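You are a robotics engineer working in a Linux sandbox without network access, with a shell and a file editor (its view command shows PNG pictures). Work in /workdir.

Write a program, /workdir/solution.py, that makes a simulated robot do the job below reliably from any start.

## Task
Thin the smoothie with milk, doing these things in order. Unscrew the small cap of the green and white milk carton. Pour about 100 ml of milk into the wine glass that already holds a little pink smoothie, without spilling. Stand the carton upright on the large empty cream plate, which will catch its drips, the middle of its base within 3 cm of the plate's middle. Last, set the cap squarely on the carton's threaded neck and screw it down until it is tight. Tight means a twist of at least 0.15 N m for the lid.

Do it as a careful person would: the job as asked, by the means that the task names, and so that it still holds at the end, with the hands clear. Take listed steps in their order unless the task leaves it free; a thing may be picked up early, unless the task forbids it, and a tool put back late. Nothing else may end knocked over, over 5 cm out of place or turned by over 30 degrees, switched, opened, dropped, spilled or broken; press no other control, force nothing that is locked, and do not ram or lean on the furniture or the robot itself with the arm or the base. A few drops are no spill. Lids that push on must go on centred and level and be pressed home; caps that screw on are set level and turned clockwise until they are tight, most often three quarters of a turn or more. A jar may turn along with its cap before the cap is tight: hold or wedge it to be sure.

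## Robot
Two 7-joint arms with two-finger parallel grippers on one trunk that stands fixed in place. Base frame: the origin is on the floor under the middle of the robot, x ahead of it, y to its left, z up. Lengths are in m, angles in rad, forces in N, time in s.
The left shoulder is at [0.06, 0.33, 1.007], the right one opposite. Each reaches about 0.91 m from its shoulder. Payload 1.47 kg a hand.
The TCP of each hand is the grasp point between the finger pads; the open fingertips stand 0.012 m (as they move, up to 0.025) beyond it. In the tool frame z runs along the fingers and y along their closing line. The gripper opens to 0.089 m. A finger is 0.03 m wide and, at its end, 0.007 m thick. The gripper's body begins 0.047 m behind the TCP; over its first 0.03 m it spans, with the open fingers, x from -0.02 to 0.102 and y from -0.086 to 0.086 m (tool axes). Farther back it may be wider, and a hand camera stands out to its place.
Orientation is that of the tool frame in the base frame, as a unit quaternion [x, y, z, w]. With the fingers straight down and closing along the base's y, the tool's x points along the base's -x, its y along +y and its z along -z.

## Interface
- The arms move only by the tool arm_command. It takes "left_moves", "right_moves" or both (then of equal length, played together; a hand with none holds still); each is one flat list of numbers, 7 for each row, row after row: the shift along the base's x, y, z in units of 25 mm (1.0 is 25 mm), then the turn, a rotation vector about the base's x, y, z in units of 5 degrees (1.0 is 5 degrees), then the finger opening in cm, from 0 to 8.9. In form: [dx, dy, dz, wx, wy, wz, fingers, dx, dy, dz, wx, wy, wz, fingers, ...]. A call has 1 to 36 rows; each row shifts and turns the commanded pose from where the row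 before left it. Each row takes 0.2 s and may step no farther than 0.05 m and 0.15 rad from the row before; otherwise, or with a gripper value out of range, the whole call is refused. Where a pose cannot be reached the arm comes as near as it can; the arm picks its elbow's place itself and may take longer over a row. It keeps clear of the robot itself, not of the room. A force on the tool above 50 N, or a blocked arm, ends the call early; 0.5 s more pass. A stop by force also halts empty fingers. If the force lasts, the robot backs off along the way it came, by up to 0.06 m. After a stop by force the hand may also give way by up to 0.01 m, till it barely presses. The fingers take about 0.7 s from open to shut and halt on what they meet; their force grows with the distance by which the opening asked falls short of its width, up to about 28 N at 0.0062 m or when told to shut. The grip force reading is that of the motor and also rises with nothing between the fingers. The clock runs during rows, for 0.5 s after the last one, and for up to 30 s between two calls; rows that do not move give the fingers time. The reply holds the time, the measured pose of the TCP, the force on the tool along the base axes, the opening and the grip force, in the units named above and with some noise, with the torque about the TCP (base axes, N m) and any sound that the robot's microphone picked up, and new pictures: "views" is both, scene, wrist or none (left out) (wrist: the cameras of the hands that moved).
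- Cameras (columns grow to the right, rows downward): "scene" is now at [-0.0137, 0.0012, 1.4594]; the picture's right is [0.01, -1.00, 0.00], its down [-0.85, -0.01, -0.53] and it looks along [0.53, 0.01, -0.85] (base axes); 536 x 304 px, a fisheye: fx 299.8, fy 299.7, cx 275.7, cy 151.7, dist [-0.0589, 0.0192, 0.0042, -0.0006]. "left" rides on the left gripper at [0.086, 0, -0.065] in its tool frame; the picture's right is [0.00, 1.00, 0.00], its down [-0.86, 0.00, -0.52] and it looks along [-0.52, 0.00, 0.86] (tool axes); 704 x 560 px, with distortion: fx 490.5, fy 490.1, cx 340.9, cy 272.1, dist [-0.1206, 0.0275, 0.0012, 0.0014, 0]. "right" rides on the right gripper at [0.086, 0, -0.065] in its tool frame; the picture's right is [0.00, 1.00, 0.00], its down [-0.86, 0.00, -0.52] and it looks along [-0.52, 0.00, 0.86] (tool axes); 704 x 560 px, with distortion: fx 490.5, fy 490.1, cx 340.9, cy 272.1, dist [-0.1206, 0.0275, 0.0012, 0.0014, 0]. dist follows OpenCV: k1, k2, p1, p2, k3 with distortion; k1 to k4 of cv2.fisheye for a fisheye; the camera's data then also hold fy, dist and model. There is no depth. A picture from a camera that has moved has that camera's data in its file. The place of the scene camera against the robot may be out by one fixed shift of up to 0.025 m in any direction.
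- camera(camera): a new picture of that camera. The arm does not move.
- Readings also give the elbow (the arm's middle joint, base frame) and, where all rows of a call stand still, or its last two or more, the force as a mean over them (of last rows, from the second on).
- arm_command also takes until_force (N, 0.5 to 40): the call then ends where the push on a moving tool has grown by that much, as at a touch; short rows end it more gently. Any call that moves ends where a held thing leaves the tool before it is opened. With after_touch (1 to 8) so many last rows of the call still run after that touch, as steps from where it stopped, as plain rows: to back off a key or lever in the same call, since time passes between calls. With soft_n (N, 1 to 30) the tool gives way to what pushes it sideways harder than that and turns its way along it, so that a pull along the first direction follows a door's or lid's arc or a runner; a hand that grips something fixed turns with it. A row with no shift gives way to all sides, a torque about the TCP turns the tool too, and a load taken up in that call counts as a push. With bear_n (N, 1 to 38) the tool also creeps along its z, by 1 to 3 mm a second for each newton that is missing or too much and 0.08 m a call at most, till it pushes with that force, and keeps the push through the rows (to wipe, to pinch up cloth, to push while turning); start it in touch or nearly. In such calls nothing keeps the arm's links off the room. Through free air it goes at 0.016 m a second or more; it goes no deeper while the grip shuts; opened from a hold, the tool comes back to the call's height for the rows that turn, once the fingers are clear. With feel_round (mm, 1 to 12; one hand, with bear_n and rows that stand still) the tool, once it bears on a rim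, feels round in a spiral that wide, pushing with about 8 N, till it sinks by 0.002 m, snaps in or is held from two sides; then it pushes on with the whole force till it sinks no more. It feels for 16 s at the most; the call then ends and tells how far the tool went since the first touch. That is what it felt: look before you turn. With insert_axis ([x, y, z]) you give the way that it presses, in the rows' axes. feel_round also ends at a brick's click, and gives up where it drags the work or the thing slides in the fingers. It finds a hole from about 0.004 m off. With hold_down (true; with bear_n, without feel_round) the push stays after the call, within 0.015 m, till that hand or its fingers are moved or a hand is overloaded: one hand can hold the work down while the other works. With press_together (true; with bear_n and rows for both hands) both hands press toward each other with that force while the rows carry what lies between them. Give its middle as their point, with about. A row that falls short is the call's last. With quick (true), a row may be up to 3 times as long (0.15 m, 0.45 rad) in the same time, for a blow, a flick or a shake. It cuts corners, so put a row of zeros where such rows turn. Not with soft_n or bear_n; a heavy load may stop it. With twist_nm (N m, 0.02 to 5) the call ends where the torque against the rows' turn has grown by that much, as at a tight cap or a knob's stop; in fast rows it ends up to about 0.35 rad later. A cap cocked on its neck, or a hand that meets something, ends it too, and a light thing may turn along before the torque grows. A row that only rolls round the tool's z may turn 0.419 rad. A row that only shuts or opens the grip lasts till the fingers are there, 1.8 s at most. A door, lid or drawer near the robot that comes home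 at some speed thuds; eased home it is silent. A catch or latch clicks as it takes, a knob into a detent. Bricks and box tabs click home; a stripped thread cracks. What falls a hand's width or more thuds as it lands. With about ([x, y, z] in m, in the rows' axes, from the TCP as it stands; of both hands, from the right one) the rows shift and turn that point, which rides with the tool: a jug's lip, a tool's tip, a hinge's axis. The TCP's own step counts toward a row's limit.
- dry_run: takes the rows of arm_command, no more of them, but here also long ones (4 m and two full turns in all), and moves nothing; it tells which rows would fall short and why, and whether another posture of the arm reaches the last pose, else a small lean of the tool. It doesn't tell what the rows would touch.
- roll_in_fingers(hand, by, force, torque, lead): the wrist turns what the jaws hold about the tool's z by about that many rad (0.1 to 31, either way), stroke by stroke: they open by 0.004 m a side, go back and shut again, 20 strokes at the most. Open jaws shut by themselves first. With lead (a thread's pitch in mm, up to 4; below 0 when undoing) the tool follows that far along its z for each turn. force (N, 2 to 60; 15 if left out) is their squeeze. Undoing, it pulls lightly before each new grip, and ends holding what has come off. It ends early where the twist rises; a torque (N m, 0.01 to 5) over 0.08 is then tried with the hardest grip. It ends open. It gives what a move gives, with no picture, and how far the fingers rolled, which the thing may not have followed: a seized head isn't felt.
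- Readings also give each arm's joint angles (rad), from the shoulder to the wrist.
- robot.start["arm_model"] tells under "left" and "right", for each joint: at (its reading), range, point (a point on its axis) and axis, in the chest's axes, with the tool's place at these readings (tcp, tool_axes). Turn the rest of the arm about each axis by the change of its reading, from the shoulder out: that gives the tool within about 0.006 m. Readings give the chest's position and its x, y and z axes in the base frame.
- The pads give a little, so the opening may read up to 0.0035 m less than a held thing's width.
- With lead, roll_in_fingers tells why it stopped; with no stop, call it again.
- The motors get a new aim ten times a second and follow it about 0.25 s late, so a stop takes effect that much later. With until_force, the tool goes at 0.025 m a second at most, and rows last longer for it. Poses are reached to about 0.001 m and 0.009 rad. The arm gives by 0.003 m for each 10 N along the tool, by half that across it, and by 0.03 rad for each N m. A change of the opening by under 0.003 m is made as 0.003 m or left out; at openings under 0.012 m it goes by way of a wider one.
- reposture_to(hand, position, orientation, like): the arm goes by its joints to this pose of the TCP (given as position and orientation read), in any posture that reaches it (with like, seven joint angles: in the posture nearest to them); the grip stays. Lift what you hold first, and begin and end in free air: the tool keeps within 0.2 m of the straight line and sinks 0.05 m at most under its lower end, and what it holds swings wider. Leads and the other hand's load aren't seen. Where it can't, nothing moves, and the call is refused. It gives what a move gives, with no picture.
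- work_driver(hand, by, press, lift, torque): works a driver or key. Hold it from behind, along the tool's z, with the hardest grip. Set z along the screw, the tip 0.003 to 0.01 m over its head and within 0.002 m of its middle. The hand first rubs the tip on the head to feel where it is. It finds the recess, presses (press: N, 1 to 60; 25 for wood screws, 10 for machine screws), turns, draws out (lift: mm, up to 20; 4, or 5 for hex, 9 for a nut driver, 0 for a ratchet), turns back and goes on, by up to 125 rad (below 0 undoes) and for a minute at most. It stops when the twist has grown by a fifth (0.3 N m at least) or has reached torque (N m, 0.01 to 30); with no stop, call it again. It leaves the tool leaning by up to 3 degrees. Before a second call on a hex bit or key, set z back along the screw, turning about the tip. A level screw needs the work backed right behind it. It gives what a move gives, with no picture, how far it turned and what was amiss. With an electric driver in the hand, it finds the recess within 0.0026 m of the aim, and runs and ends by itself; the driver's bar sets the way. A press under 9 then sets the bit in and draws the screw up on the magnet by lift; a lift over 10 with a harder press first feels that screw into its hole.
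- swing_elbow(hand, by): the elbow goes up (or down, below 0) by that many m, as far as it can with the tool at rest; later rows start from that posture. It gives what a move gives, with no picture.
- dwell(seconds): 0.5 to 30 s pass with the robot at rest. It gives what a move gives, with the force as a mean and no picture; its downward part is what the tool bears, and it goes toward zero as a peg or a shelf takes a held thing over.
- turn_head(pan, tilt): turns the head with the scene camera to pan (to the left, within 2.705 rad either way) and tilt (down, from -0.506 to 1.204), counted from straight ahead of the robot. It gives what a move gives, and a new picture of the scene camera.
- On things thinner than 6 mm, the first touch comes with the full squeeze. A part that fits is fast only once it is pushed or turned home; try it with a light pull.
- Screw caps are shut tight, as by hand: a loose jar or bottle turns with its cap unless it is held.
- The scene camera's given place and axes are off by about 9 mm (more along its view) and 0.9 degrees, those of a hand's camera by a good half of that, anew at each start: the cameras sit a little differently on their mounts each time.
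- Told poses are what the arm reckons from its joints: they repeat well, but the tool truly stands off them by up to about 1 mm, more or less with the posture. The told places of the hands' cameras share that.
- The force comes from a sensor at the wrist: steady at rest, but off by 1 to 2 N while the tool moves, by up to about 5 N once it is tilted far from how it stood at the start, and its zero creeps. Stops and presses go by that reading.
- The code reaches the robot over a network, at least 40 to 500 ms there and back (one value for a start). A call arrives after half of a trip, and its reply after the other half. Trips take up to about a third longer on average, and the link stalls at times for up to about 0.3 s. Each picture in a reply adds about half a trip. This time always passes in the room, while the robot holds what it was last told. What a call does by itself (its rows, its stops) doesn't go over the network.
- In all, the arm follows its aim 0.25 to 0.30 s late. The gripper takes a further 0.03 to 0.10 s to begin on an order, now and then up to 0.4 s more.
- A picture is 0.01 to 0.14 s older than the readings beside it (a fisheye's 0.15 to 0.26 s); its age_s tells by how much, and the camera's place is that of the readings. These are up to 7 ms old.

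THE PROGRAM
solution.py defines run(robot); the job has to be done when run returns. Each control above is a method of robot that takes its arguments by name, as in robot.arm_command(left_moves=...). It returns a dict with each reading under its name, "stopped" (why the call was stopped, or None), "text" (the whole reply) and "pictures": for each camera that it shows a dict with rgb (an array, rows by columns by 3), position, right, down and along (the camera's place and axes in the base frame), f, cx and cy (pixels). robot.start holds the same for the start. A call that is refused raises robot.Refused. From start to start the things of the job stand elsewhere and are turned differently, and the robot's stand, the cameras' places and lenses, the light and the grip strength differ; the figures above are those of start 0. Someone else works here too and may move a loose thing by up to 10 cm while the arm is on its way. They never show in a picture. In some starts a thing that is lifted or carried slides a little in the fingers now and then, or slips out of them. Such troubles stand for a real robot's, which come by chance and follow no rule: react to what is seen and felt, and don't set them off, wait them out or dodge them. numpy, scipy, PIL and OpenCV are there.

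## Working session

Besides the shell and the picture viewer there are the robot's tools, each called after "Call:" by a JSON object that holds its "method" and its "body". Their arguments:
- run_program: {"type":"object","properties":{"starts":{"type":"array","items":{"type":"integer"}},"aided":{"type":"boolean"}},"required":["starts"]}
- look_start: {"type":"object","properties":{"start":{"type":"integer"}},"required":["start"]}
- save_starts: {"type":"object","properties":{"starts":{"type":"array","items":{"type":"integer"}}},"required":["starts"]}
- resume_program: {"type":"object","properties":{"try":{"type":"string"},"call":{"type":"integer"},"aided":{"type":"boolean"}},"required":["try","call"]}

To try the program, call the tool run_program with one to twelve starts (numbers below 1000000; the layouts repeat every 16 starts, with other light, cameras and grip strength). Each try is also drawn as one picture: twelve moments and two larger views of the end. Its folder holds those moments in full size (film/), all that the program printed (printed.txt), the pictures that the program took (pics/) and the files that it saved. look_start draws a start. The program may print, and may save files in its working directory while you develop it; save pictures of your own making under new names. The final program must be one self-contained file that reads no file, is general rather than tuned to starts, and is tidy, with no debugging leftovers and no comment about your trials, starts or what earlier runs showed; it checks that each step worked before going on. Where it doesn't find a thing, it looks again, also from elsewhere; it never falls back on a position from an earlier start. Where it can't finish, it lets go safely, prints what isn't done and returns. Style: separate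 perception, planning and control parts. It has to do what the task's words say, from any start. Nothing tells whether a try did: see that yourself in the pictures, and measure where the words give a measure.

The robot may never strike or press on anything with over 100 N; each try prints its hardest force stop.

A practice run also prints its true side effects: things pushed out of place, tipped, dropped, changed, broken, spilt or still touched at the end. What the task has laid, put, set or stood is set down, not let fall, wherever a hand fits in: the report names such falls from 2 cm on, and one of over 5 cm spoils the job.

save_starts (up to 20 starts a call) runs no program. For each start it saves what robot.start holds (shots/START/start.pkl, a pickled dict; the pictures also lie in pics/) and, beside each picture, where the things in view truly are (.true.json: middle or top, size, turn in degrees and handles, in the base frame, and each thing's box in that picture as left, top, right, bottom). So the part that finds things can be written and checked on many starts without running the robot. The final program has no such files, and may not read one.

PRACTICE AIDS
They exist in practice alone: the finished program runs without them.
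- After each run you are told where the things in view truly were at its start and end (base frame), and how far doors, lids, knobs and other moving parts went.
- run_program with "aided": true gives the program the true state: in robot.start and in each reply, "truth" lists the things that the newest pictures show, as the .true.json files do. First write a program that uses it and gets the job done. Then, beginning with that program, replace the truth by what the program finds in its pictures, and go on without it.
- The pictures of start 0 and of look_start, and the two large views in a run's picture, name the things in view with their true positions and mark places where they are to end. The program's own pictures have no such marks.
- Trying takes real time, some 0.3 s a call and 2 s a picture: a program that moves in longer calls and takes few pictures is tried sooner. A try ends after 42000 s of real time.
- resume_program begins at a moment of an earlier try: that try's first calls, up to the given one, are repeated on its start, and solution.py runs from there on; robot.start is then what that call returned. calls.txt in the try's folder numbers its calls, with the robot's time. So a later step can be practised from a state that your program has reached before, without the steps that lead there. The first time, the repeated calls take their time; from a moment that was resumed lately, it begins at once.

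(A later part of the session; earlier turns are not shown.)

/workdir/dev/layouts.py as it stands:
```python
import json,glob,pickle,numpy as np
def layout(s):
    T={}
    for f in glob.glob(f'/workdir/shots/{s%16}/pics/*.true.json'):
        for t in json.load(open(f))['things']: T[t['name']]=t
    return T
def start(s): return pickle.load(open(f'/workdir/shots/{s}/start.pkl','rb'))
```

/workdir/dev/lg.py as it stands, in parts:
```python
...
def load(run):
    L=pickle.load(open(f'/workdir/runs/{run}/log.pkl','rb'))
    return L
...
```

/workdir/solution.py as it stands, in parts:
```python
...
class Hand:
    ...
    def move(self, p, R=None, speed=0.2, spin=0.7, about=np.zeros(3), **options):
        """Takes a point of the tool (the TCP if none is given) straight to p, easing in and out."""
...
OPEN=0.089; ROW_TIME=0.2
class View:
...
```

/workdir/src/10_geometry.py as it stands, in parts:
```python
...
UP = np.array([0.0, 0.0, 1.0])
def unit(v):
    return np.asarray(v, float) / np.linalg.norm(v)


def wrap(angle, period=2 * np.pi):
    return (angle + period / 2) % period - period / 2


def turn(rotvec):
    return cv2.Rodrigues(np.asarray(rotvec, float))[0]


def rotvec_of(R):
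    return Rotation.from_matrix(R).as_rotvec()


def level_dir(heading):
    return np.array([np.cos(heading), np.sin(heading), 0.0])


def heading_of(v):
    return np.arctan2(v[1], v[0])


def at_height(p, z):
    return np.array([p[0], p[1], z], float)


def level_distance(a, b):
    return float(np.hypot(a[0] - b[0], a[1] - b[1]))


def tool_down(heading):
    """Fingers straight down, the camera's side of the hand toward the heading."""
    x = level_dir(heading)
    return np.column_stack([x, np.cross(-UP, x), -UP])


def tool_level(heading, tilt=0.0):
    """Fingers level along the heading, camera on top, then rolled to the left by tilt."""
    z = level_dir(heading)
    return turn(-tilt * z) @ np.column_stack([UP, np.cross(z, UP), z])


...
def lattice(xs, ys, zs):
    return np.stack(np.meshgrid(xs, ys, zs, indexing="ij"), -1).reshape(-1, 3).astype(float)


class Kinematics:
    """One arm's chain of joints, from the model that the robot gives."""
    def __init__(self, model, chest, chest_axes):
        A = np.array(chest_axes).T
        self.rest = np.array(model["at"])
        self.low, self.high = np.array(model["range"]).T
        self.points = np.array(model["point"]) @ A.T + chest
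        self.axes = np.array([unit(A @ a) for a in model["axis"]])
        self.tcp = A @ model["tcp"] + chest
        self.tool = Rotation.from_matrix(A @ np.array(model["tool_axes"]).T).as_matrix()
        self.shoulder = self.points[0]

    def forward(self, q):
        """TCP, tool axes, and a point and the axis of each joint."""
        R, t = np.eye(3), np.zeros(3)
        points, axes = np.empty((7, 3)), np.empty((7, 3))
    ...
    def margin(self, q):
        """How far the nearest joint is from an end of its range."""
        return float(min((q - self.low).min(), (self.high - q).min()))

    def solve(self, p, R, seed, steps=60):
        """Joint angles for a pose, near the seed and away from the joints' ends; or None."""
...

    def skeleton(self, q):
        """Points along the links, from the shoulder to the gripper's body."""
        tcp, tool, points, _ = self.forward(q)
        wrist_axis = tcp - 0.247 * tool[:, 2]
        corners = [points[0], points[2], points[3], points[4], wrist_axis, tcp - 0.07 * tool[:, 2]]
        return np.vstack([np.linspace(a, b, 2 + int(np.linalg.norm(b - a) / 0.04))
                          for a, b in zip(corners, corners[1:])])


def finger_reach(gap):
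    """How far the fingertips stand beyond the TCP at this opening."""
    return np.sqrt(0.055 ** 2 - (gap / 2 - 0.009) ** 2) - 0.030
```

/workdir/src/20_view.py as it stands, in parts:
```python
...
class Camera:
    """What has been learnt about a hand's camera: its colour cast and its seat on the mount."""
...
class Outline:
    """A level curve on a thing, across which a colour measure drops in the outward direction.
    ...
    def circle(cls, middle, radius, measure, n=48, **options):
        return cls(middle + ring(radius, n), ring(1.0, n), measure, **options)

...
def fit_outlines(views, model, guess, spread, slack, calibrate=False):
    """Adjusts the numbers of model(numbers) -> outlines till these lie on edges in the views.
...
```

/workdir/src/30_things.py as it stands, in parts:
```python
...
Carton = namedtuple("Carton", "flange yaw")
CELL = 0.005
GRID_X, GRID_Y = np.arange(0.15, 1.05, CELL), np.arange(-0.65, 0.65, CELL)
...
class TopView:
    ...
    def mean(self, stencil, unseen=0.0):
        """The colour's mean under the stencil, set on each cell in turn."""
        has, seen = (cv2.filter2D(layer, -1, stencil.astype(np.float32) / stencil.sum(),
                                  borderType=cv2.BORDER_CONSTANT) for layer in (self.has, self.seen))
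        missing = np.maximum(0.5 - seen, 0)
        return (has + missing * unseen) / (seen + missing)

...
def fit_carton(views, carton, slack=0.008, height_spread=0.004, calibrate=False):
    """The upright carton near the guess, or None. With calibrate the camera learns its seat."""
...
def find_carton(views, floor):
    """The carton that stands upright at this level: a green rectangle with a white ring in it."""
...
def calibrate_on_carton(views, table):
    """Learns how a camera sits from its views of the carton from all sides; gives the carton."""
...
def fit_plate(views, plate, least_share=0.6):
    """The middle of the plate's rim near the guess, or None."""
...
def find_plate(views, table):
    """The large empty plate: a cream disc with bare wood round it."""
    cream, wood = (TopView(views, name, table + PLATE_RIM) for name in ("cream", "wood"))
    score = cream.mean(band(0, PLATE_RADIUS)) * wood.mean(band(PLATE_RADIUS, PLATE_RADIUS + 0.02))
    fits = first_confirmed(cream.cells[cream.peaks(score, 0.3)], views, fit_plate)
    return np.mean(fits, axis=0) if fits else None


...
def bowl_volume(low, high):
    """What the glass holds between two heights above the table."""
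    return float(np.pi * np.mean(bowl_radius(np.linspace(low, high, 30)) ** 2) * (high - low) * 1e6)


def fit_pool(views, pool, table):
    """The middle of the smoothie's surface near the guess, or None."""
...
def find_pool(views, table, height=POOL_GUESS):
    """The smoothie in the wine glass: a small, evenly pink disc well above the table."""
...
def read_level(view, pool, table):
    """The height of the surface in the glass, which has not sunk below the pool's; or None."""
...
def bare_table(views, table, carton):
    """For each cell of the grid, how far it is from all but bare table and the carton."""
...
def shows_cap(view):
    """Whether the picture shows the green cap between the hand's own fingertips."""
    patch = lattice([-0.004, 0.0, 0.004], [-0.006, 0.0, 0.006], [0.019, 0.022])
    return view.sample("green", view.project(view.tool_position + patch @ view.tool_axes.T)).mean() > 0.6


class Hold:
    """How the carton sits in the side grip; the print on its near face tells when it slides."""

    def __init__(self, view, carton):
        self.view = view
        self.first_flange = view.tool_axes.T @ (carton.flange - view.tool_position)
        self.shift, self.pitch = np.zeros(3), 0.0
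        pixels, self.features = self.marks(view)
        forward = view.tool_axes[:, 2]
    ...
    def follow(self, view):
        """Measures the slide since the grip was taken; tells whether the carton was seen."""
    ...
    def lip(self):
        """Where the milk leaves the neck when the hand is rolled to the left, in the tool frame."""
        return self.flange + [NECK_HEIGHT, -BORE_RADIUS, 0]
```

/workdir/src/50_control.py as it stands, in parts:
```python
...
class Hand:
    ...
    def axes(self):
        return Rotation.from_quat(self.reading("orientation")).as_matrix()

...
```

View /workdir/v/a.png

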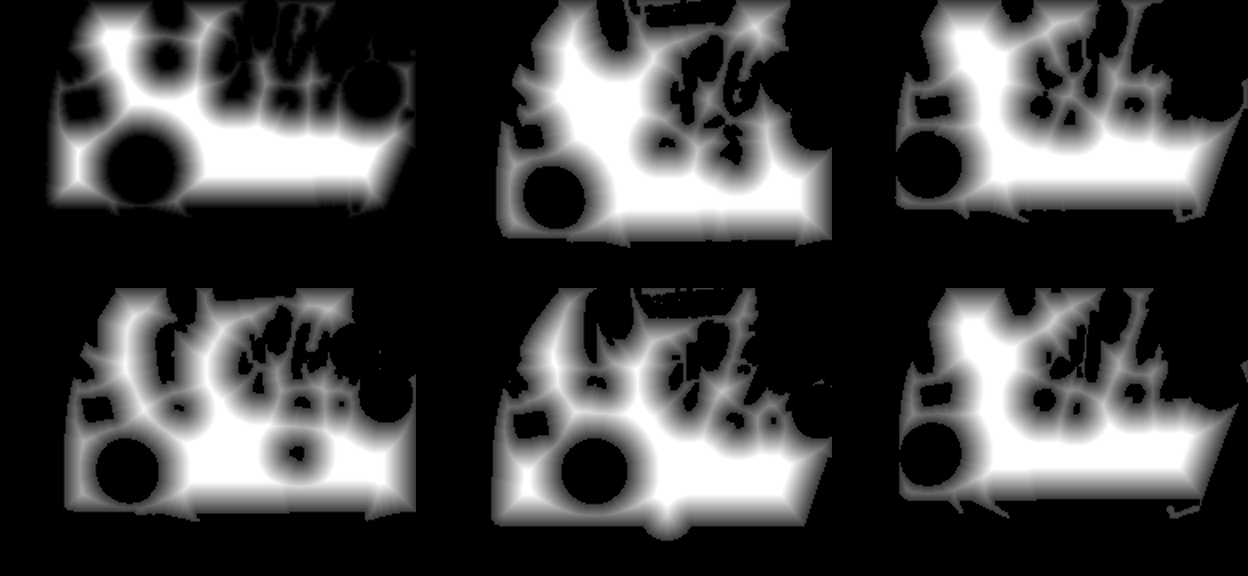

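```bash
cd /workdir/dev; cat > t8.py <<'E'
from pl import *
d=start(0); A={h:Kinematics(d['arm_model'][h],np.array(d['chest position']),d['chest axes']) for h in('left','right')}
R=A['right']; print(R.low,R.high,R.axes[0],A['left'].axes[0],A['left'].low,A['left'].high)
for q4 in (0.1,0.3,0.45,0.6,0.8,1.0,2.6,2.9,3.1):
    p=R.forward(np.array([0,0.5,0,q4,0,1,0]))[2]; print(q4,np.linalg.norm(p[5]-p[1]).round(3),end='; ')
print()
S=np.array([-0.4,0.9,1.8,2.6,-2.1,2.2,2.1])
print('side margins high/pre/grip')
for x in (0.40,0.43,0.46,0.49,0.52,0.55):
    o=[]
    for y in (-0.26,-0.2,-0.14,-0.08,-0.02,0.04):
        p=np.array([x,y,0.85]); h=heading_of(p-R.shoulder)-np.radians(38); T=tool_level(h); q=S; ms=[]
        for pp in (at_height(p-0.1*T[:,2],1.12),at_height(p-0.1*T[:,2],0.98),p-0.1*T[:,2],p):
            q2=R.solve(pp,T,q); ms.append('  - ' if q2 is None else '%.2f'%R.margin(q2)); q=q if q2 is None else q2
        o.append('/'.join([ms[0],ms[2],ms[3]]))
    print(x,'  '.join(o))
import json,glob
print('pour')
for s in (0,3,4,5,8,9,13):
    g=np.array([t for f in glob.glob(f'/workdir/shots/{s%16}/pics/*.true.json') for t in json.load(open(f))['things'] if t['name']=='wine glass' and t['yaw']!=-90.0][0]['centre']); o=[]
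    for off in (25,32,38,44,50,56,62):
        h=heading_of(g-R.shoulder)-np.radians(off); q=np.array([0.145,1.14,0.873,1.119,-2.541,1.208,0.794]); ms=[]
        for t,z in((60,1.1),(85,0.99),(105,0.99)):
            T=tool_level(h,np.radians(t)); q2=R.solve(at_height(g,z)-T@[0.113,-0.009,0.008],T,q); ms.append((-1,0) if q2 is None else (R.margin(q2),q2[3])); q=q if q2 is None else q2
        o.append('%d: %.2f %.2f'%(off,*np.min(ms,0)))
    print(s,g[:2],' | '.join(o))
print('plate')
for s in range(16):
    g=np.array(layout(s)['side plate']['centre']); o=[]
    for off in (20,28,35,42,50):
        h=heading_of(g-R.shoulder)-np.radians(off); q=np.array([0.325,0.998,0.929,1.927,-2.655,1.618,2.29]); T=tool_level(h)
        q2=R.solve(at_height(g,0.86)-0.008*T[:,2],T,q); q3=R.solve(at_height(g,0.86)-0.1*T[:,2],T,q)
        o.append('%d: -'%off if q2 is None or q3 is None else '%d: %.2f %.2f x%.2f'%(off,R.margin(q2),R.margin(q3),R.skeleton(q3)[-12:,0].min()))
    print(s,g[:2],' | '.join(o))
E
python3 t8.py; grep -n "dry" -r xlib.py e*.py | head; grep -n -i "dry\|short" ../runs/00[2-5]*/printed.txt | head -20
```

```text
[-3.0543 -2.0246 -3.0543 -0.0524 -3.0543 -1.6581 -3.0543] [3.0543 2.0595 3.0543 3.1591 3.0543 3.1067 3.0543] [0. 0. 1.] [ 0.  0. -1.] [-3.0543 -2.0246 -3.0543 -0.0524 -3.0543 -1.6581 -3.0543] [3.0543 2.0595 3.0543 3.1591 3.0543 3.1067 3.0543]
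0.1 0.642; 0.3 0.648; 0.45 0.649; 0.6 0.646; 0.8 0.636; 1.0 0.62; 2.6 0.298; 2.9 0.211; 3.1 0.151; 
side margins high/pre/grip
0.4 0.33/0.12/0.23  0.32/  - /0.27  0.33/0.24/0.32  0.36/0.34/0.40  0.42/0.43/0.50  0.51/0.51/0.51
0.43 0.32/0.11/0.29  0.33/0.25/0.33  0.35/0.33/0.39  0.40/0.41/0.47  0.46/0.48/0.51  0.56/0.53/0.51
0.46 0.34/0.30/0.36  0.36/0.34/0.40  0.39/0.40/0.46  0.44/0.45/0.51  0.51/0.52/0.51  0.61/0.55/0.51
0.49 0.37/0.39/0.44  0.40/0.41/0.48  0.44/0.45/0.51  0.49/0.51/0.50  0.57/0.54/0.51  0.67/0.56/0.51
0.52 0.42/0.44/0.51  0.45/0.46/0.50  0.49/0.51/0.50  0.55/0.54/0.51  0.63/0.56/0.51  0.73/0.55/0.51
0.55 0.48/0.50/0.50  0.51/0.53/0.50  0.55/0.54/0.51  0.62/0.56/0.51  0.70/0.55/0.51  0.74/0.55/0.52
pour
0 [0.861 0.124] 25: 0.51 0.95 | 32: 0.55 1.03 | 38: 0.57 1.04 | 44: 0.58 0.99 | 50: 0.59 0.88 | 56: 0.60 0.66 | 62: -1.00 0.00
3 [ 0.584 -0.141] 25: 0.38 2.60 | 32: 0.48 2.62 | 38: 0.48 2.62 | 44: 0.51 2.59 | 50: 0.56 2.55 | 56: 0.62 2.49 | 62: 0.68 2.43
4 [ 0.71  -0.006] 25: 0.37 2.03 | 32: 0.52 2.07 | 38: 0.63 2.06 | 44: 0.73 2.04 | 50: 0.82 2.00 | 56: 0.90 1.93 | 62: 0.96 1.84
5 [ 0.771 -0.079] 25: 0.38 1.92 | 32: 0.52 1.96 | 38: 0.62 1.96 | 44: 0.72 1.93 | 50: 0.81 1.88 | 56: 0.88 1.81 | 62: 0.93 1.72
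8 [0.77  0.199] 25: 0.47 1.24 | 32: 0.53 1.30 | 38: 0.57 1.31 | 44: 0.59 1.28 | 50: 0.61 1.20 | 56: 0.64 1.09 | 62: 0.64 0.90
9 [0.656 0.091] 25: 0.36 2.03 | 32: 0.50 2.06 | 38: 0.60 2.06 | 44: 0.70 2.03 | 50: 0.79 1.99 | 56: 0.87 1.92 | 62: 0.92 1.83
13 [ 0.755 -0.072] 25: 0.38 1.97 | 32: 0.52 2.01 | 38: 0.63 2.00 | 44: 0.74 1.98 | 50: 0.83 1.93 | 56: 0.90 1.86 | 62: 0.95 1.77
plate
0 [0.51  0.201] 20: 0.26 0.32 x0.21 | 28: 0.41 0.47 x0.19 | 35: 0.51 0.55 x0.17 | 42: 0.55 0.58 x0.17 | 50: 0.58 0.64 x0.16
1 [0.459 0.347] 20: 0.29 0.30 x0.19 | 28: 0.43 0.46 x0.16 | 35: 0.49 0.52 x0.14 | 42: 0.53 0.55 x0.13 | 50: 0.55 0.57 x0.12
2 [0.387 0.136] 20: 0.26 0.36 x0.10 | 28: 0.41 0.48 x0.08 | 35: 0.51 0.55 x0.06 | 42: 0.58 0.57 x0.05 | 50: 0.61 0.57 x0.04
3 [0.424 0.205] 20: 0.25 0.32 x0.14 | 28: 0.40 0.47 x0.12 | 35: 0.50 0.56 x0.10 | 42: 0.56 0.61 x0.09 | 50: 0.59 0.68 x0.08
4 [0.528 0.343] 20: 0.32 0.31 x0.24 | 28: 0.44 0.46 x0.22 | 35: 0.49 0.51 x0.20 | 42: 0.53 0.55 x0.19 | 50: 0.55 0.57 x0.18
5 [0.499 0.056] 20: 0.27 0.36 x0.18 | 28: 0.42 0.48 x0.16 | 35: 0.52 0.54 x0.15 | 42: 0.58 0.56 x0.15 | 50: 0.61 0.57 x0.15
6 [0.52  0.177] 20: 0.26 0.32 x0.21 | 28: 0.41 0.47 x0.19 | 35: 0.51 0.56 x0.18 | 42: 0.55 0.59 x0.17 | 50: 0.58 0.66 x0.17
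7 [0.508 0.267] 20: 0.27 0.31 x0.22 | 28: 0.42 0.46 x0.19 | 35: 0.49 0.53 x0.18 | 42: 0.53 0.57 x0.17 | 50: 0.56 0.59 x0.16
8 [0.481 0.088] 20: 0.26 0.36 x0.17 | 28: 0.41 0.48 x0.15 | 35: 0.51 0.55 x0.14 | 42: 0.58 0.57 x0.13 | 50: 0.63 0.58 x0.13
9 [0.472 0.24 ] 20: 0.26 0.31 x0.18 | 28: 0.41 0.46 x0.16 | 35: 0.50 0.55 x0.14 | 42: 0.54 0.58 x0.13 | 50: 0.57 0.62 x0.13
10 [0.428 0.224] 20: 0.25 0.32 x0.15 | 28: 0.40 0.46 x0.12 | 35: 0.50 0.55 x0.10 | 42: 0.55 0.59 x0.09 | 50: 0.58 0.65 x0.08
11 [0.488 0.257] 20: 0.26 0.31 x0.20 | 28: 0.42 0.46 x0.18 | 35: 0.50 0.54 x0.16 | 42: 0.54 0.57 x0.15 | 50: 0.57 0.59 x0.14
12 [0.465 0.085] 20: 0.26 0.36 x0.15 | 28: 0.41 0.48 x0.13 | 35: 0.51 0.54 x0.12 | 42: 0.58 0.57 x0.12 | 50: 0.61 0.57 x0.12
13 [0.508 0.057] 20: 0.27 0.36 x0.18 | 28: 0.42 0.48 x0.17 | 35: 0.52 0.55 x0.16 | 42: 0.59 0.57 x0.16 | 50: 0.62 0.57 x0.16
14 [0.515 0.014] 20: 0.27 0.37 x0.18 | 28: 0.42 0.47 x0.17 | 35: 0.52 0.54 x0.17 | 42: 0.57 0.55 x0.17 | 50: 0.58 0.56 x0.17
15 [0.487 0.013] 20: 0.28 0.36 x0.16 | 28: 0.43 0.46 x0.15 | 35: 0.51 0.53 x0.14 | 42: 0.56 0.55 x0.14 | 50: 0.57 0.55 x0.14
e1.py:7:    r=robot.dry_run(right_moves=[0,0,-4,0,0,0,8.9, 40,0,0,0,0,0,8.9]); print(r)
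../runs/002_start9/printed.txt:25:{'stopped': None, 'text': 'right hand would fall short: row 2 (row 2: the arm is stretched; short by 0.708 m and 0.0 rad; no clear posture reaches the last pose from here)', 'right hand would fall short': 'row 2 (row 2: the arm is stretched; short by 0.708 m and 0.0 rad; no clear posture reaches the last pose from here)', 'truth': [{'name': 'long life milk carton', 'centre': [0.45, -0.225, 0.861], 'size': [0.09, 0.061, 0.203], 'yaw': 50.0, 'tilt': 0, 'foot_top_z': [0.76, 0.963]}, {'name': 'wine glass', 'centre': [0.656, 0.091, 0.86], 'size': [0.077, 0.077, 0.2], 'yaw': -152.0, 'tilt': 0, 'foot_top_z': [0.76, 0.959]}, {'name': 'side plate', 'centre': [0.472, 0.24, 0.77], 'size': [0.2, 0.197, 0.02], 'yaw': -98.0, 'tilt': 0, 'foot_top_z': [0.76, 0.78]}, {'name': 'lid', 'centre': [0.45, -0.225, 0.961], 'size': [0.027, 0.027, 0.011], 'yaw': 50.0, 'tilt': 0, 'foot_top_z': [0.955, 0.966]}], 'pictures': {}}
```

```bash
cd /workdir; python3 - <<'E'
s=open('/workdir/src/10_geometry.py').read()
s=s.replace('''        self.shoulder = self.points[0]
''','''        self.shoulder = self.points[0]

    def azimuth(self, p):
        return heading_of(p - self.shoulder)
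''')
a=s.index('    def skeleton'); b=s.index('def finger_reach')
s=s[:a].rstrip()+'\n\n\n'+s[b:]
open('/workdir/src/10_geometry.py','w').write(s)
s=open('/workdir/src/30_things.py').read()
s=s.replace('''class Hold:''','''def cap_lift(view, carton):
    """How far the cap's lower rim stands above the flange, or None if it is not seen there."""
    carton = fit_carton([view], carton)
    if carton is None:
        return None
    numbers, shares, _ = fit_outlines(
        [view], lambda x: [Outline.circle(x, CAP_RADIUS, "greenness", n=72, side=(0.2, 1.0))],
        carton.flange + (CAP_CLEARANCE + 0.002) * UP, [0.0001, 0.0001, 0.004], 0.004)
    return numbers[2] - carton.flange[2] if shares[0] > 0.6 else None


class Hold:''')
open('/workdir/src/30_things.py','w').write(s)
E
cat > src/40_plan.py <<'E'
# ---------------------------------------------------------------------------
# Planning
# ---------------------------------------------------------------------------

Pose = namedtuple("Pose", "position axes joints")

SIDE_POSTURE = np.array([-0.4, 0.9, 1.8, 2.6, -2.1, 2.2, 2.1])   # right arm, fingers level
SIDE_SLANT = 38 * DEGREE                     # the level hand points this far right of its arm's line
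SIDE_GRIP = np.array([0.103, 0.0, 0.008])    # the flange in the tool frame, in the side grip
TOP_GRIP = -0.018                            # the TCP above the flange, in the top grip
CAP_GRIP = 0.0295                            # the TCP above the flange, with the cap screwed down
HOVER = 0.085                                # the TCP above the flange, for a close look
HANDY_SPOT = np.array([0.47, -0.11])         # where both arms work at their ease


class Trouble(Exception):
    """A step of the job did not work."""


def easiest(hand, options):
    """Of options (position, axes, cost) with the fingers downward, the one that suits the arm best."""
    arm, best, least = hand.arm, None, np.inf
    sense = np.sign(arm.axes[0, 2])
    for p, R, cost in sorted(options, key=lambda option: option[2]):
        if cost >= least:
            break
        twist = np.clip(wrap(heading_of(R[:, 0]) - arm.azimuth(p)), -2.6, 2.6)
        q = arm.solve(p, R, np.array([sense * arm.azimuth(p), 0.3, 0, 1.4, 0, 1.4, -sense * twist]))
        if q is None or arm.margin(q) < 0.08 or q[3] < 0.6:
            continue
        cost += 4 * max(0, 0.45 - arm.margin(q)) + 2 * max(0, 0.9 - q[3]) + 0.1 * np.abs(q - hand.joints).max()
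        if cost < least:
            best, least = Pose(p, R, q), cost
    if best is None:
        raise Trouble(f"the {hand.name} arm cannot reach where it has to go")
    return best


def down_pose(hand, p, headings):
    return easiest(hand, [(p, tool_down(heading), 0.0) for heading in headings])


def resting_pose(hand):
    """High up and to the arm's own side, out of the other arm's way."""
    p = hand.arm.shoulder + [0.26, 0.05 * np.sign(hand.arm.shoulder[1]), 0.24]
    return down_pose(hand, p, hand.arm.azimuth(p) + np.array([-2.0, 0.0, 2.0]))


def survey_pose(hand, ahead, lean):
    p = np.array([ahead, 0.55 * hand.arm.shoulder[1], hand.arm.shoulder[2] + 0.23])
    return easiest(hand, [(p, turn([0, -lean, 0]) @ tool_down(np.pi), 0.0)])


def viewpoint(hand, target, distance, elevation, bearing, leeway=30 * DEGREE):
    """A pose from which the camera sees the target in the part of its picture that is free."""
    options = []
    for aside, lower, roll in lattice([-1, -0.5, 0, 0.5, 1], [0, 1, 2], [-1, -0.5, 0, 0.5, 1]):
        rise = elevation * (1 - 0.12 * lower)
        sight = -np.cos(rise) * level_dir(bearing + aside * leeway) - np.sin(rise) * UP
        y = turn(sight * roll * 50 * DEGREE) @ unit(np.cross(UP, sight))
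        z = turn(y * (CAMERA_SLANT - 12 * DEGREE)) @ sight
        R = np.column_stack([np.cross(y, z), y, z])
        options.append((target - distance * sight - R @ CAMERA_PLACE, R,
                        0.4 * abs(aside) + 0.4 * lower + 0.4 * abs(roll)))
    return easiest(hand, options)


def calibration_poses(hand, flange):
    """Looks at the carton's top from three sides, and once with the hand leaning."""
    p, azimuth = flange + HOVER * UP, hand.arm.azimuth(flange)
    middle = tool_down(azimuth - 40 * DEGREE)
    for R in (tool_down(azimuth - 135 * DEGREE), turn(25 * DEGREE * middle[:, 1]) @ middle,
              tool_down(azimuth + 60 * DEGREE), middle):
        yield easiest(hand, [(p, R, 0.0)])


def side_heading(hand, place):
    return hand.arm.azimuth(place) - SIDE_SLANT


def side_pose(hand, p, heading):
    q = hand.arm.solve(p, tool_level(heading), SIDE_POSTURE)
    if q is None:
        raise Trouble("the right arm cannot reach the carton from the side")
    return Pose(p, tool_level(heading), q)


def clearance_at(clearance, points):
    """The values of a map of the grid at these points."""
    cells = (np.atleast_2d(points)[:, :2] - [GRID_X[0], GRID_Y[0]]) / CELL
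    return ndimage.map_coordinates(clearance, cells.T, order=0)


def work_spot(clearance, table, plate, pool):
    """A place on the bare table where both hands can work on the carton."""
    spots = lattice(HANDY_SPOT[0] + np.arange(-0.05, 0.08, 0.01), HANDY_SPOT[1] + np.arange(-0.12, 0.13, 0.01), [table])
    room = np.min([clearance_at(clearance, spots) - 0.07,
                   np.linalg.norm((spots - plate)[:, :2], axis=1) - PLATE_RADIUS - 0.075,
                   np.linalg.norm((spots - pool)[:, :2], axis=1) - 0.17], axis=0)
    best = np.argmin(np.linalg.norm(spots[:, :2] - HANDY_SPOT, axis=1) + 20 * np.maximum(-room, 0))
    if room[best] < -0.025:
        raise Trouble("there is no free place on the table to work on the carton")
    return spots[best]


def carrying_lift(clearance, start, goal, pool, low):
    """How high the carton's base has to go between two places: low, or above the glasses."""
    way = np.linspace(start, goal, 30)
    open_way = way[np.minimum(*(np.linalg.norm((way - end)[:, :2], axis=1) for end in (start, goal))) > 0.11]
    glass = min(level_distance(point, pool) for point in way) - min(0.13, level_distance(start, pool) - 0.01,
                                                                    level_distance(goal, pool) - 0.01)
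    blocked = len(open_way) > 0 and clearance_at(clearance, open_way).min() < 0.03
    return GLASS_RIM + 0.02 if glass < 0 or blocked else low


def pouring_heading(hand, clearance, pool):
    """The heading of the level hand at the glass: within reach, with bare table under the carton."""
    best, least = None, np.inf
    for slant in np.arange(32, 57, 4) * DEGREE:
        heading = hand.arm.azimuth(pool) - slant
        R = tool_level(heading, np.pi / 2)
        tcp = at_height(pool, pool[2] + 0.12) - R @ SIDE_GRIP
        q = hand.arm.solve(tcp, R, np.array([0.15, 1.1, 0.9, 1.4, -2.5, 1.2, 0.8]))
        if q is None or q[3] < 0.6:
            continue
        under = tcp + lattice([-0.09, -0.045, 0], [0], [-0.05, 0, 0.05]) @ R.T
        cost = (abs(slant - 48 * DEGREE) + 3 * max(0, 1.0 - q[3])
                + 10 * np.mean(np.maximum(0.04 - clearance_at(clearance, under), 0)))
        if cost < least:
            best, least = heading, cost
    if best is None:
        raise Trouble("the glass stands too far away to pour into")
    return best


def capacity(tilt):
    """How much the open carton holds when it is tilted this far."""
    from_top = np.linspace(0, CARTON_HEIGHT - 0.002, 200)
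    depth = np.clip(CARTON_WIDTH / 2 - BORE_RADIUS + from_top / np.tan(tilt), 0, CARTON_WIDTH)
    return CARTON_LENGTH * from_top[-1] * depth.mean() * 1e6


def brim_tilt(milk):
    """The tilt at which this much milk comes up to the lip."""
    tilts = np.arange(130, 40, -0.5) * DEGREE
    return float(np.interp(milk, [capacity(tilt) for tilt in tilts], tilts))


def lip_place(pool, table, heading, tilt):
    """Over the middle of the glass, as low as the carton's flank clears the rim."""
    above = 0.030 + 0.04 * max(0.0, 1 / np.tan(tilt))
    return at_height(pool, table + GLASS_RIM + above) - 0.004 * level_dir(heading + np.pi / 2)


def tilt_step(tilt, flow, missing):
    """How much farther to tilt for a thin stream that eases off toward the end."""
    wished = np.clip(missing / 5, 3.0, 8.0)
    per_degree = capacity(tilt) - capacity(tilt + DEGREE)
    return np.clip(0.3 + 0.2 * (wished - flow), 0, 1.3) * np.clip(28 / per_degree, 1, 2.5) * DEGREE


def eased(rows):
    """Shares of a way that takes this many rows at full speed, with a gentle start and end."""
    n = 1
    while True:
        weights = np.minimum(1, np.minimum(np.arange(1, n + 1), np.arange(n, 0, -1)) / 3)
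        if weights.sum() >= rows:
            return np.cumsum(weights) / weights.sum()
        n += 1
E
cat > src/50_control.py <<'E'
# ---------------------------------------------------------------------------
# Control: the hands
# ---------------------------------------------------------------------------


def floats(values):
    return [float(v) for v in values]


class Link:
    """The robot, and the newest readings that it has sent."""

    def __init__(self, robot):
        self.robot = robot
        self.readings = dict(robot.start)

    def call(self, control, **arguments):
        try:
            reply = getattr(self.robot, control)(**arguments)
        except self.robot.Refused as refusal:
            raise Trouble(f"the robot refused {control}: {refusal}") from None
        self.readings.update(reply)
        return reply


class Hand:
    """One arm with its gripper and its camera."""

    def __init__(self, link, name):
        start = link.readings
        self.link, self.name = link, name
        self.arm = Kinematics(start["arm_model"][name], np.array(start["chest position"]), start["chest axes"])
        self.camera = Camera()
        self.asked_gap = OPEN

    def reading(self, what):
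        return self.link.readings[f"{self.name}_{what}"]

    @property
    def position(self):
        return np.array(self.reading("position"))

    @property
    def axes(self):
        return Rotation.from_quat(self.reading("orientation")).as_matrix()

    @property
    def joints(self):
        return np.array(self.reading("joint angles"))

    @property
    def gap(self):
        return self.reading("finger_gap")

    @property
    def lift_force(self):
        return self.reading("ft_force")[2]

    def in_base(self, point):
        return self.position + self.axes @ point

    def view_in(self, reply):
        return View(reply["pictures"][self.name], self.camera, self.position, self.axes, self.gap)

    def look(self):
        return self.view_in(self.link.call("camera", camera=self.name))

    def rows(self, poses):
        rows, (p0, R0) = [], (self.position, self.axes)
        for p, R in poses:
            rows.append(floats([*(p - p0) / 0.025, *rotvec_of(R @ R0.T) / (5 * DEGREE), self.asked_gap * 100]))
            p0, R0 = p, R
        return rows

    def play(self, poses, **options):
        """Runs through the poses, a row for each; gives why the rows were stopped, or None."""
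        rows = self.rows(poses)
        for first in range(0, len(rows), 36):
            flat = [v for row in rows[first:first + 36] for v in row]
            reply = self.link.call("arm_command", **{f"{self.name}_moves": flat}, **options)
            if reply["stopped"]:
                return reply["stopped"]
        return None

    def can_reach(self, poses):
        flat = [v for row in self.rows(poses) for v in row]
        reply = self.link.call("dry_run", **{f"{self.name}_moves": flat})
        return not str(reply.get(f"{self.name} hand would fall short")).startswith("row")

    def expect(self, p, R, stopped, about=np.zeros(3)):
        off = np.linalg.norm(self.in_base(about) - p) > 0.008 or np.linalg.norm(rotvec_of(R @ self.axes.T)) > 0.05
        if stopped or off:
            raise Trouble(f"the {self.name} hand did not get to its place ({stopped or 'it fell short'})")

    def go(self, p, R=None, speed=0.2, spin=0.7, about=np.zeros(3), **options):
        """Takes a point of the tool (the TCP if none is given) straight to p."""
        p0, R0 = self.in_base(about), self.axes
        R = R0 if R is None else R
        w = rotvec_of(R @ R0.T)
        angle = np.linalg.norm(w)
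        length = np.linalg.norm(p - p0) + angle * np.linalg.norm(about)
        poses = [(p0 + s * (p - p0) - turn(s * w) @ R0 @ about, turn(s * w) @ R0)
                 for s in eased(max(length / speed, angle / spin) / ROW_TIME)]
        self.expect(p, R, self.play(poses, **options), about)

    def rise_to(self, z, **options):
        if self.position[2] < z - 0.002:
            self.go(at_height(self.position, z), **options)

    def travel(self, pose):
        """Goes straight to a pose, turning the way round that the wrist's range allows."""
        p0, q0 = self.position, self.joints

        def axes_at(share):
            return self.arm.forward(q0 + share * (pose.joints - q0))[1]

        angle = 20 * max(np.linalg.norm(rotvec_of(axes_at(s + 0.05) @ axes_at(s).T)) for s in np.arange(0, 1, 0.05))
        shares = eased(max(np.linalg.norm(pose.position - p0) / 0.047, angle / 0.14))
        stopped = self.play([(p0 + s * (pose.position - p0), axes_at(s)) for s in shares])
        self.expect(pose.position, pose.axes, stopped)

    def repose(self, pose):
        """Goes to a pose by the joints, into another posture of the arm."""
        self.link.call("reposture_to", hand=self.name, position=floats(pose.position), like=floats(pose.joints),
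                       orientation=floats(Rotation.from_matrix(pose.axes).as_quat()))
        self.expect(pose.position, pose.axes, None)

    def settle(self, p, R):
        """Takes out the last millimetre of a move."""
        for _ in range(2):
            if np.linalg.norm(self.position - p) > 0.0004 or np.linalg.norm(rotvec_of(R @ self.axes.T)) > 0.006:
                self.go(p, R)

    def touch_down(self, way, beyond=0.012):
        """Sinks till something bears the hand, slowly near the end of the expected way."""
        expected, R = self.position - way * UP, self.axes
        free_force, last_stop = self.lift_force, np.inf
        while self.position[2] > expected[2] - beyond + 0.002:
            z = self.position[2]
            slow_from = min(z, expected[2] + 0.006) if last_stop == np.inf else z
            heights = np.r_[np.arange(z, slow_from, -0.004)[1:], np.arange(slow_from, expected[2] - beyond, -0.001)]
            if not self.play([(at_height(expected, height), R) for height in heights], until_force=2.5):
                break
            if self.lift_force - free_force > 1.5 or last_stop - self.position[2] < 0.0015:
                return
            last_stop = self.position[2]
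        raise Trouble(f"the {self.name} hand felt nothing under it")

    def stay(self, rows=1, **options):
        return self.play([(self.position, self.axes)] * rows, **options)

    def set_fingers(self, gap):
        self.asked_gap = gap
        self.stay()

    def roll(self, **arguments):
        """Turns what the jaws hold; gives why that ended, and how far the fingers rolled."""
        reply = self.link.call("roll_in_fingers", hand=self.name, **arguments)
        return reply["stopped"] or "", reply.get("fingers rolled", 0.0)
E
cat > src/60_job.py <<'E'
# ---------------------------------------------------------------------------
# Control: the job
# ---------------------------------------------------------------------------

CARTON_SQUEEZE = 0.054       # opening asked for a gentle grip on the carton
CAP_SQUEEZE = 0.020          # and for a firm one on the cap
ROUND_CAP = 0.045            # opening that passes round the cap
TIGHT = 0.25                 # twist on the cap, in N m
POUR_LAG = 1.2               # seconds for which milk still arrives after a look


def attempt(step, recover, tries=4):
    """Runs a step; after a setback it recovers and tries again."""
    for tries_left in reversed(range(tries)):
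        try:
            return step()
        except Trouble as trouble:
            if not tries_left:
                raise
            print(f"Trying again: {trouble}.")
            recover()


class Job:
    """The steps of the job, and what is known of the things on the table."""

    def __init__(self, robot):
        self.link = Link(robot)
        self.left, self.right = Hand(self.link, "left"), Hand(self.link, "right")
        self.table = TABLE_GUESS
        self.carton = self.plate = self.pool = None
        self.clearance = self.spot = None
        self.hold = None             # the right hand's side grip on the carton
        self.lifted = False          # whether the right hand bears the carton
        self.has_cap = False
        self.milk = None             # in the carton before the pour
        self.first_level = None      # in the glass before the pour
        self.poured = 0.0

    # Looking

    def survey(self):
        """Finds the carton, the plate and the glass, and maps the bare table."""
        hands = self.left, self.right
        views = [hand.view_in(self.link.robot.start) for hand in hands]
        for ahead, lean in ((0.38, 0.15), (0.46, 0.45), (0.36, -0.15), (None, None)):
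            things = [find(views, self.table) for find in (find_carton, find_plate, find_pool)]
            if all(thing is not None for thing in things):
                break
            if ahead is None:
                names = [name for name, thing in zip(("carton", "plate", "glass"), things) if thing is None]
                raise Trouble(f"the {' and the '.join(names)} could not be found")
            for hand in hands:
                hand.travel(survey_pose(hand, ahead, lean))
                views.append(hand.look())
        self.carton, self.plate, self.pool = things
        self.clearance = bare_table(views, self.table, self.carton)
        self.left.travel(resting_pose(self.left))

    def seek(self, hand, name, find, near):
        """Looks for a thing from high up, from several sides of where it was last seen."""
        target = at_height(near, self.table + 0.08)
        outward = np.sign(hand.arm.shoulder[1])
        hand.rise_to(self.table + 0.34)
        for aside in (-50, -95, 0, 45):
            bearing = hand.arm.azimuth(target) + np.pi + outward * aside * DEGREE
            try:
                hand.travel(viewpoint(hand, target, 0.48, 65 * DEGREE, bearing))
            except Trouble:
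                continue
            found = find([hand.look()], self.table)
            if found is not None:
                return found
        raise Trouble(f"the {name} could not be found again")

    def calibrate(self, hand):
        """Measures the carton from all sides, which also tells how the hand's camera sits."""
        views = []
        for pose in calibration_poses(hand, self.carton.flange):
            hand.travel(pose)
            views.append(hand.look())
        carton = calibrate_on_carton(views, self.table)
        if carton is None:
            raise Trouble("the carton did not stay in its place")
        self.carton = carton
        return views

    # Taking hold of the carton

    def take_carton(self):
        self.spot = work_spot(self.clearance, self.table, self.plate, self.pool)
        self.hover_over_carton()
        self.move_to_spot()
        self.grip_from_side()

    def hover_over_carton(self):
        for _ in range(5):
            aim = self.carton
            self.right.travel(down_pose(self.right, aim.flange + HOVER * UP, [aim.yaw, aim.yaw + np.pi]))
            seen = find_carton([self.right.look()], self.table)
            self.carton = seen or self.seek(self.right, "carton", find_carton, aim.flange)
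            if seen and level_distance(seen.flange, aim.flange) < 0.02 and abs(wrap(seen.yaw - aim.yaw, np.pi)) < 0.15:
                return
        raise Trouble("the right hand could not line up with the carton")

    def squeeze_carton(self):
        self.right.set_fingers(CARTON_SQUEEZE)
        if not CARTON_SQUEEZE + 0.002 < self.right.gap < CARTON_WIDTH + 0.003:
            raise Trouble("the fingers did not close on the carton's sides")

    def move_to_spot(self):
        """Takes the carton by its top, weighs it, and stands it ready for the side grip."""
        hand, flange = self.right, at_height(self.carton.flange, self.table + CARTON_HEIGHT)
        heading = heading_of(hand.axes[:, 0])
        hand.go(flange + 0.03 * UP, tool_down(heading + wrap(self.carton.yaw - heading, np.pi)), speed=0.12)
        try:
            hand.go(flange + TOP_GRIP * UP, until_force=5.0)
        except Trouble:
            hand.rise_to(flange[2] + HOVER)
            self.calibrate(hand)
            raise
        free_force, grip_height = hand.lift_force, hand.position[2]
        self.squeeze_carton()
        self.lifted = True
        hand.go(hand.position + 0.035 * UP, speed=0.06)
        weight = free_force - hand.lift_force
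        if weight < EMPTY_WEIGHT + 0.8 * WANTED * MILK_WEIGHT:
            raise Trouble("the carton did not come up with the hand")
        self.milk = (weight - EMPTY_WEIGHT) / MILK_WEIGHT
        lift = carrying_lift(self.clearance, flange, self.spot, self.pool, 0.035)
        hand.rise_to(grip_height + lift, speed=0.12)
        heading = side_heading(hand, self.spot)
        hand.travel(down_pose(hand, at_height(self.spot, grip_height + lift), [heading, heading + np.pi]), speed=0.13)
        self.carton = Carton(self.spot + CARTON_HEIGHT * UP, heading)
        hand.touch_down(lift)
        self.lifted = False
        hand.set_fingers(OPEN)

    def grip_from_side(self):
        hand, aim = self.right, self.carton
        behind = aim.flange - 0.105 * level_dir(aim.yaw)
        hand.rise_to(aim.flange[2] + 0.19)
        hand.repose(side_pose(hand, behind + 0.165 * UP, aim.yaw))
        hand.go(behind + 0.10 * UP)
        self.expect_carton(find_carton([hand.look()], self.table), aim, 0.025)
        hand.go(behind - SIDE_GRIP[0] * UP)
        self.calibration_views = self.calibrate(self.left)
        self.expect_carton(self.carton, aim, 0.03)
        R = tool_level(aim.yaw + wrap(self.carton.yaw - aim.yaw, np.pi))
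        hand.go(self.carton.flange - 0.08 * R[:, 2], R, about=SIDE_GRIP)
        hand.go(self.carton.flange, R, about=SIDE_GRIP, until_force=3.0)
        self.squeeze_carton()
        self.expect_carton(fit_carton([self.left.look()], self.carton), self.carton, 0.008)
        self.hold = Hold(hand.look(), self.carton)

    def expect_carton(self, seen, aim, leeway):
        self.carton = seen or aim
        if not seen or level_distance(seen.flange, aim.flange) > leeway or abs(wrap(seen.yaw - aim.yaw, np.pi)) > 0.2:
            raise Trouble("the carton is not where it was")

    def clear_off(self):
        """Leaves the carton standing and takes both hands back up, fingers downward."""
        hand = self.right
        self.left.rise_to(self.table + 0.34)
        self.left.travel(resting_pose(self.left))
        self.release_carton()
        if hand.axes[2, 2] > -0.5:
            hand.rise_to(self.table + 0.36)
            hand.repose(resting_pose(hand))

    def release_carton(self):
        hand = self.right
        if self.lifted and self.hold:
            self.set_on_spot()
        elif self.lifted:
            hand.touch_down(hand.position[2] - (self.table + CARTON_HEIGHT + TOP_GRIP))
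        self.lifted, self.hold = False, None
        hand.set_fingers(OPEN)
        if hand.position[2] < self.table + CARTON_HEIGHT + 0.05:
            hand.go(hand.position - 0.03 * hand.axes[:, 2], speed=0.08)
        hand.rise_to(self.table + CARTON_HEIGHT + 0.11)

    # The cap

    def unscrew(self):
        hand, flange = self.left, self.carton.flange
        hand.set_fingers(ROUND_CAP)
        hand.travel(down_pose(hand, flange + 0.045 * UP, self.carton.yaw + np.array([-0.5, 0.5]) * np.pi))
        R = hand.axes
        hand.touch_down(0.045 - finger_reach(ROUND_CAP))
        self.note_touch(hand.position[2] - finger_reach(ROUND_CAP) + 0.001)
        self.grip_cap(R)
        for _ in range(3):
            why, _ = hand.roll(by=-12, force=30, lead=-THREAD_PITCH * 1000)
            if "come off" in why:
                break
        else:
            raise Trouble("the cap did not come off")
        hand.go(hand.position + 0.03 * UP, speed=0.05)
        self.has_cap = True
        self.check_cap(hand.look())
        hand.rise_to(self.table + 0.34)

    def note_touch(self, flange_height):
        print('DEV touch', flange_height, self.carton.flange)

    def grip_cap(self, R):
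        hand, grip = self.left, self.carton.flange + CAP_GRIP * UP
        hand.go(grip, R)
        hand.settle(grip, R)
        hand.set_fingers(CAP_SQUEEZE)
        if abs(hand.gap - 2 * CAP_RADIUS) > 0.003:
            raise Trouble("the fingers did not close on the cap")

    def check_cap(self, view):
        if self.left.gap < 2 * CAP_RADIUS - 0.004 or not shows_cap(view):
            self.has_cap = False
            raise Trouble("the cap is not in the hand")

    def leave_cap(self):
        """Opens the left hand where it is, at the neck, and lifts it off."""
        self.has_cap = False
        self.left.set_fingers(ROUND_CAP)
        self.left.rise_to(self.carton.flange[2] + HOVER)

    def screw_on(self):
        hand, views = self.left, []
        above, azimuth = self.carton.flange + HOVER * UP, hand.arm.azimuth(self.carton.flange)
        for twist in (-55, 95):
            hand.travel(down_pose(hand, above, [azimuth + twist * DEGREE]))
            views.append(hand.look())
        self.check_cap(views[-1])
        self.expect_carton(fit_carton(views, self.carton), self.carton, 0.02)
        flange, R = self.carton.flange, tool_down(heading_of(hand.axes[:, 0]))
        hand.go(flange + (CAP_GRIP + 0.016) * UP, R, speed=0.1)
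        hand.settle(flange + (CAP_GRIP + 0.016) * UP, R)
        hand.touch_down(0.011)
        print('DEV seated', hand.position - flange - CAP_GRIP * UP)
        if hand.position[2] > flange[2] + CAP_GRIP + 0.0062:
            hand.stay(bear_n=6, feel_round=4)
        for _ in range(3):
            why, _ = hand.roll(by=12, force=20, lead=THREAD_PITCH * 1000, torque=TIGHT)
            if "torque" in why:
                break
        self.leave_cap()
        lift = cap_lift(hand.look(), self.carton)
        print('DEV lift', lift)
        if "torque" not in why or lift is None or lift > CAP_CLEARANCE + 0.0015:
            raise Trouble("the cap is not screwed down")

    # Carrying the open carton

    def check_hold(self):
        """Follows the carton's sliding in the fingers; a long slide calls for a new grip."""
        if not self.hold.follow(self.right.look()):
            raise Trouble("the carton is not seen in the hand")
        print('DEV hold', self.hold.shift, self.hold.pitch)
        if np.linalg.norm(self.hold.flange - SIDE_GRIP) > 0.012 or abs(self.hold.pitch) > 5 * DEGREE:
            raise Trouble("the carton slid in the fingers")

    def upright(self, heading):
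        """The tool's axes with which the held carton hangs upright."""
        return tool_level(heading) @ turn([0, -self.hold.pitch, 0])

    def carry(self, place, lift, heading=None):
        """Brings the upright carton's base this far above a place."""
        heading = side_heading(self.right, place) if heading is None else heading
        self.right.go(place + (lift + CARTON_HEIGHT) * UP, self.upright(heading), about=self.hold.flange,
                      speed=0.14, spin=0.6)

    def lift_carton(self):
        if not self.lifted:
            self.lifted = True
            self.right.go(self.right.position + 0.025 * UP, speed=0.05)
            self.check_hold()

    def back_to_spot(self, lift):
        """Brings the carton from wherever it is to above the work spot."""
        hand = self.right
        if hand.axes[2, 0] < 0.9:
            tilt = min(60 * DEGREE, np.arccos(hand.axes[2, 0]))
            hand.go(at_height(hand.position, self.table + GLASS_RIM + 0.115),
                    tool_level(heading_of(hand.axes[:, 2]), tilt), speed=0.08, spin=0.4)
            hand.go(at_height(self.spot, self.table + GLASS_RIM + 0.125), tool_level(side_heading(hand, self.spot)),
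                    speed=0.14, spin=0.6)
            self.hold.follow(hand.look())
        base = hand.in_base(self.hold.flange) - CARTON_HEIGHT * UP
        if level_distance(base, self.spot) > 0.03:
            high = max(base[2] - self.table, carrying_lift(self.clearance, base, self.spot, self.pool, 0.05))
            self.carry(at_height(base, self.table), high, heading_of(hand.axes[:, 2]))
            self.carry(self.spot, high)
        if base[2] - self.table > lift:
            self.carry(self.spot, lift)

    def set_on_spot(self):
        self.back_to_spot(0.05)
        self.set_down(self.table)

    def set_down(self, floor):
        """Lowers the carton by feel, and opens the fingers so that it stands by itself."""
        hand = self.right
        self.hold.follow(hand.look())
        hand.touch_down(max(0.0, hand.in_base(self.hold.flange)[2] - CARTON_HEIGHT - floor))
        self.lifted = False
        self.carton = Carton(at_height(hand.in_base(self.hold.flange), floor + CARTON_HEIGHT),
                             heading_of(hand.axes[:, 2]))
        hand.set_fingers(CARTON_WIDTH + 0.012)

    def grip_again(self):
        self.right.go(self.carton.flange, tool_level(self.carton.yaw), about=SIDE_GRIP, speed=0.06)
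        self.squeeze_carton()
        self.check_hold()
        self.carton = self.carton._replace(flange=at_height(self.right.in_base(self.hold.flange), self.carton.flange[2]))

    def rest_carton(self):
        """Stands the carton on the work spot and takes it anew."""
        if self.lifted:
            self.set_on_spot()
            self.grip_again()

    # Pouring

    def watch_glass(self):
        """Sets the left camera on the glass, from where it can see the level during the pour."""
        for _ in range(4):
            aim, heading = self.pool, pouring_heading(self.right, self.clearance, self.pool)
            self.left.travel(viewpoint(self.left, at_height(aim, self.table + 0.13), 0.32, 38 * DEGREE,
                                       heading + 135 * DEGREE, 20 * DEGREE))
            view = self.left.look()
            seen = self.find_glass([view], self.table)
            self.pool = self.seek(self.left, "glass", self.find_glass, aim) if seen is None else seen
            if seen is not None and level_distance(seen, aim) < 0.03:
                if self.first_level is None:
                    self.first_level = read_level(view, self.pool, self.table) or self.pool[2]
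                return heading
        raise Trouble("the glass could not be kept in view")

    def find_glass(self, views, table):
        pool = find_pool(views, table, self.pool[2] - table)
        return pool if pool is not None and level_distance(pool, self.pool) < 0.14 else None

    def measure_poured(self):
        level = read_level(self.left.look(), self.pool, self.table)
        if level is None:
            return None
        self.pool = at_height(self.pool, level)
        return bowl_volume(self.first_level - self.table, level - self.table)

    def tilt_over_glass(self, heading, tilt, **options):
        R = tool_level(heading, tilt) @ turn([0, -self.hold.pitch, 0])
        self.right.go(lip_place(self.pool, self.table, heading, tilt), R, about=self.hold.lip, **options)

    def pour(self):
        hand, heading = self.right, self.watch_glass()
        brim = brim_tilt(self.milk - self.poured)
        self.lift_carton()
        hand.rise_to(self.table + GLASS_RIM + 0.11, speed=0.14)
        R = tool_level(heading, min(60 * DEGREE, brim - 20 * DEGREE))
        hand.go(at_height(self.pool - R @ self.hold.lip, hand.position[2]), R, speed=0.14, spin=0.5)
        self.check_hold()
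        self.check_glass()
        self.tilt_over_glass(heading, brim - 8 * DEGREE, speed=0.08, spin=0.3)
        self.check_hold()
        self.check_glass()
        tilt = brim - 3 * DEGREE
        for _ in range(3):
            tilt = self.let_run(heading, tilt)
            if self.poured > 0.9 * WANTED:
                return
            tilt -= 2 * DEGREE
        raise Trouble(f"only {self.poured:.0f} ml went into the glass")

    def check_glass(self):
        seen = fit_pool([self.left.look()], self.pool, self.table)
        if seen is None or level_distance(seen, self.pool) > 0.006:
            raise Trouble("the glass is not where it was")

    def let_run(self, heading, tilt):
        """Tilts step by step till the level in the glass has risen enough; gives the last tilt."""
        hand, before = self.right, self.poured
        self.tilt_over_glass(heading, tilt, speed=0.03, spin=0.1)
        full_force, clock, flow, cycle = hand.lift_force, self.link.readings["time_s"], 0.0, 0.0
        last_tilt = brim_tilt(max(self.milk - WANTED, 0)) + 12 * DEGREE
        while self.poured + flow * (POUR_LAG + cycle / 2) < WANTED and tilt < last_tilt:
            tilt += tilt_step(tilt, flow, WANTED - self.poured)
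            self.tilt_over_glass(heading, tilt, speed=0.05, spin=0.35)
            cycle, clock = self.link.readings["time_s"] - clock, self.link.readings["time_s"]
            weighed, seen = before + (hand.lift_force - full_force) / MILK_WEIGHT, self.measure_poured()
            poured = weighed if seen is None else max(seen, weighed - 45)
            flow, self.poured = max(0.0, (poured - self.poured) / cycle), poured
            print('DEV pour %.1f tilt %.1f seen %s weighed %.0f flow %.1f' % (clock, tilt / DEGREE, seen, weighed, flow))
        self.tilt_over_glass(heading, brim_tilt(self.milk - self.poured) - 6 * DEGREE, speed=0.1, spin=0.6)
        hand.stay(rows=4)
        self.poured = self.measure_poured() or self.poured
        print('DEV poured', self.poured, (hand.lift_force - full_force) / MILK_WEIGHT)
        return tilt

    # The plate

    def watch_plate(self):
        for _ in range(4):
            aim = self.plate
            self.left.rise_to(self.table + 0.36)
            self.left.travel(viewpoint(self.left, aim, 0.50, 62 * DEGREE,
                                       side_heading(self.right, aim) + 100 * DEGREE, 20 * DEGREE))
            seen = find_plate([self.left.look()], self.table)
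            self.plate = self.seek(self.left, "plate", find_plate, aim) if seen is None else seen
            if seen is not None and level_distance(seen, aim) < 0.04:
                return
        raise Trouble("the plate could not be kept in view")

    def stand_on_plate(self):
        hand = self.right
        self.lift_carton()
        self.back_to_spot(0.05)
        self.watch_plate()
        self.check_hold()
        place = at_height(self.plate, self.table)
        headings = [heading for heading in side_heading(hand, place) + np.array([3, 10, -6, 17, 25]) * DEGREE]
        heading = next((heading for heading in headings if hand.can_reach(
            [(place + (lift + CARTON_HEIGHT) * UP - tool_level(heading) @ (SIDE_GRIP + [0, 0, back]), tool_level(heading))
             for lift, back in ((0.05, 0), (0, 0), (0, 0.03), (0.2, 0.03))])), headings[0])
        lift = carrying_lift(self.clearance, self.spot, place, self.pool, 0.05)
        self.carry(self.spot, lift)
        self.carry(place, lift, heading)
        self.check_hold()
        seen = fit_plate([self.left.look()], self.plate, least_share=0.4)
        if seen is None or level_distance(seen, self.plate) > 0.01:
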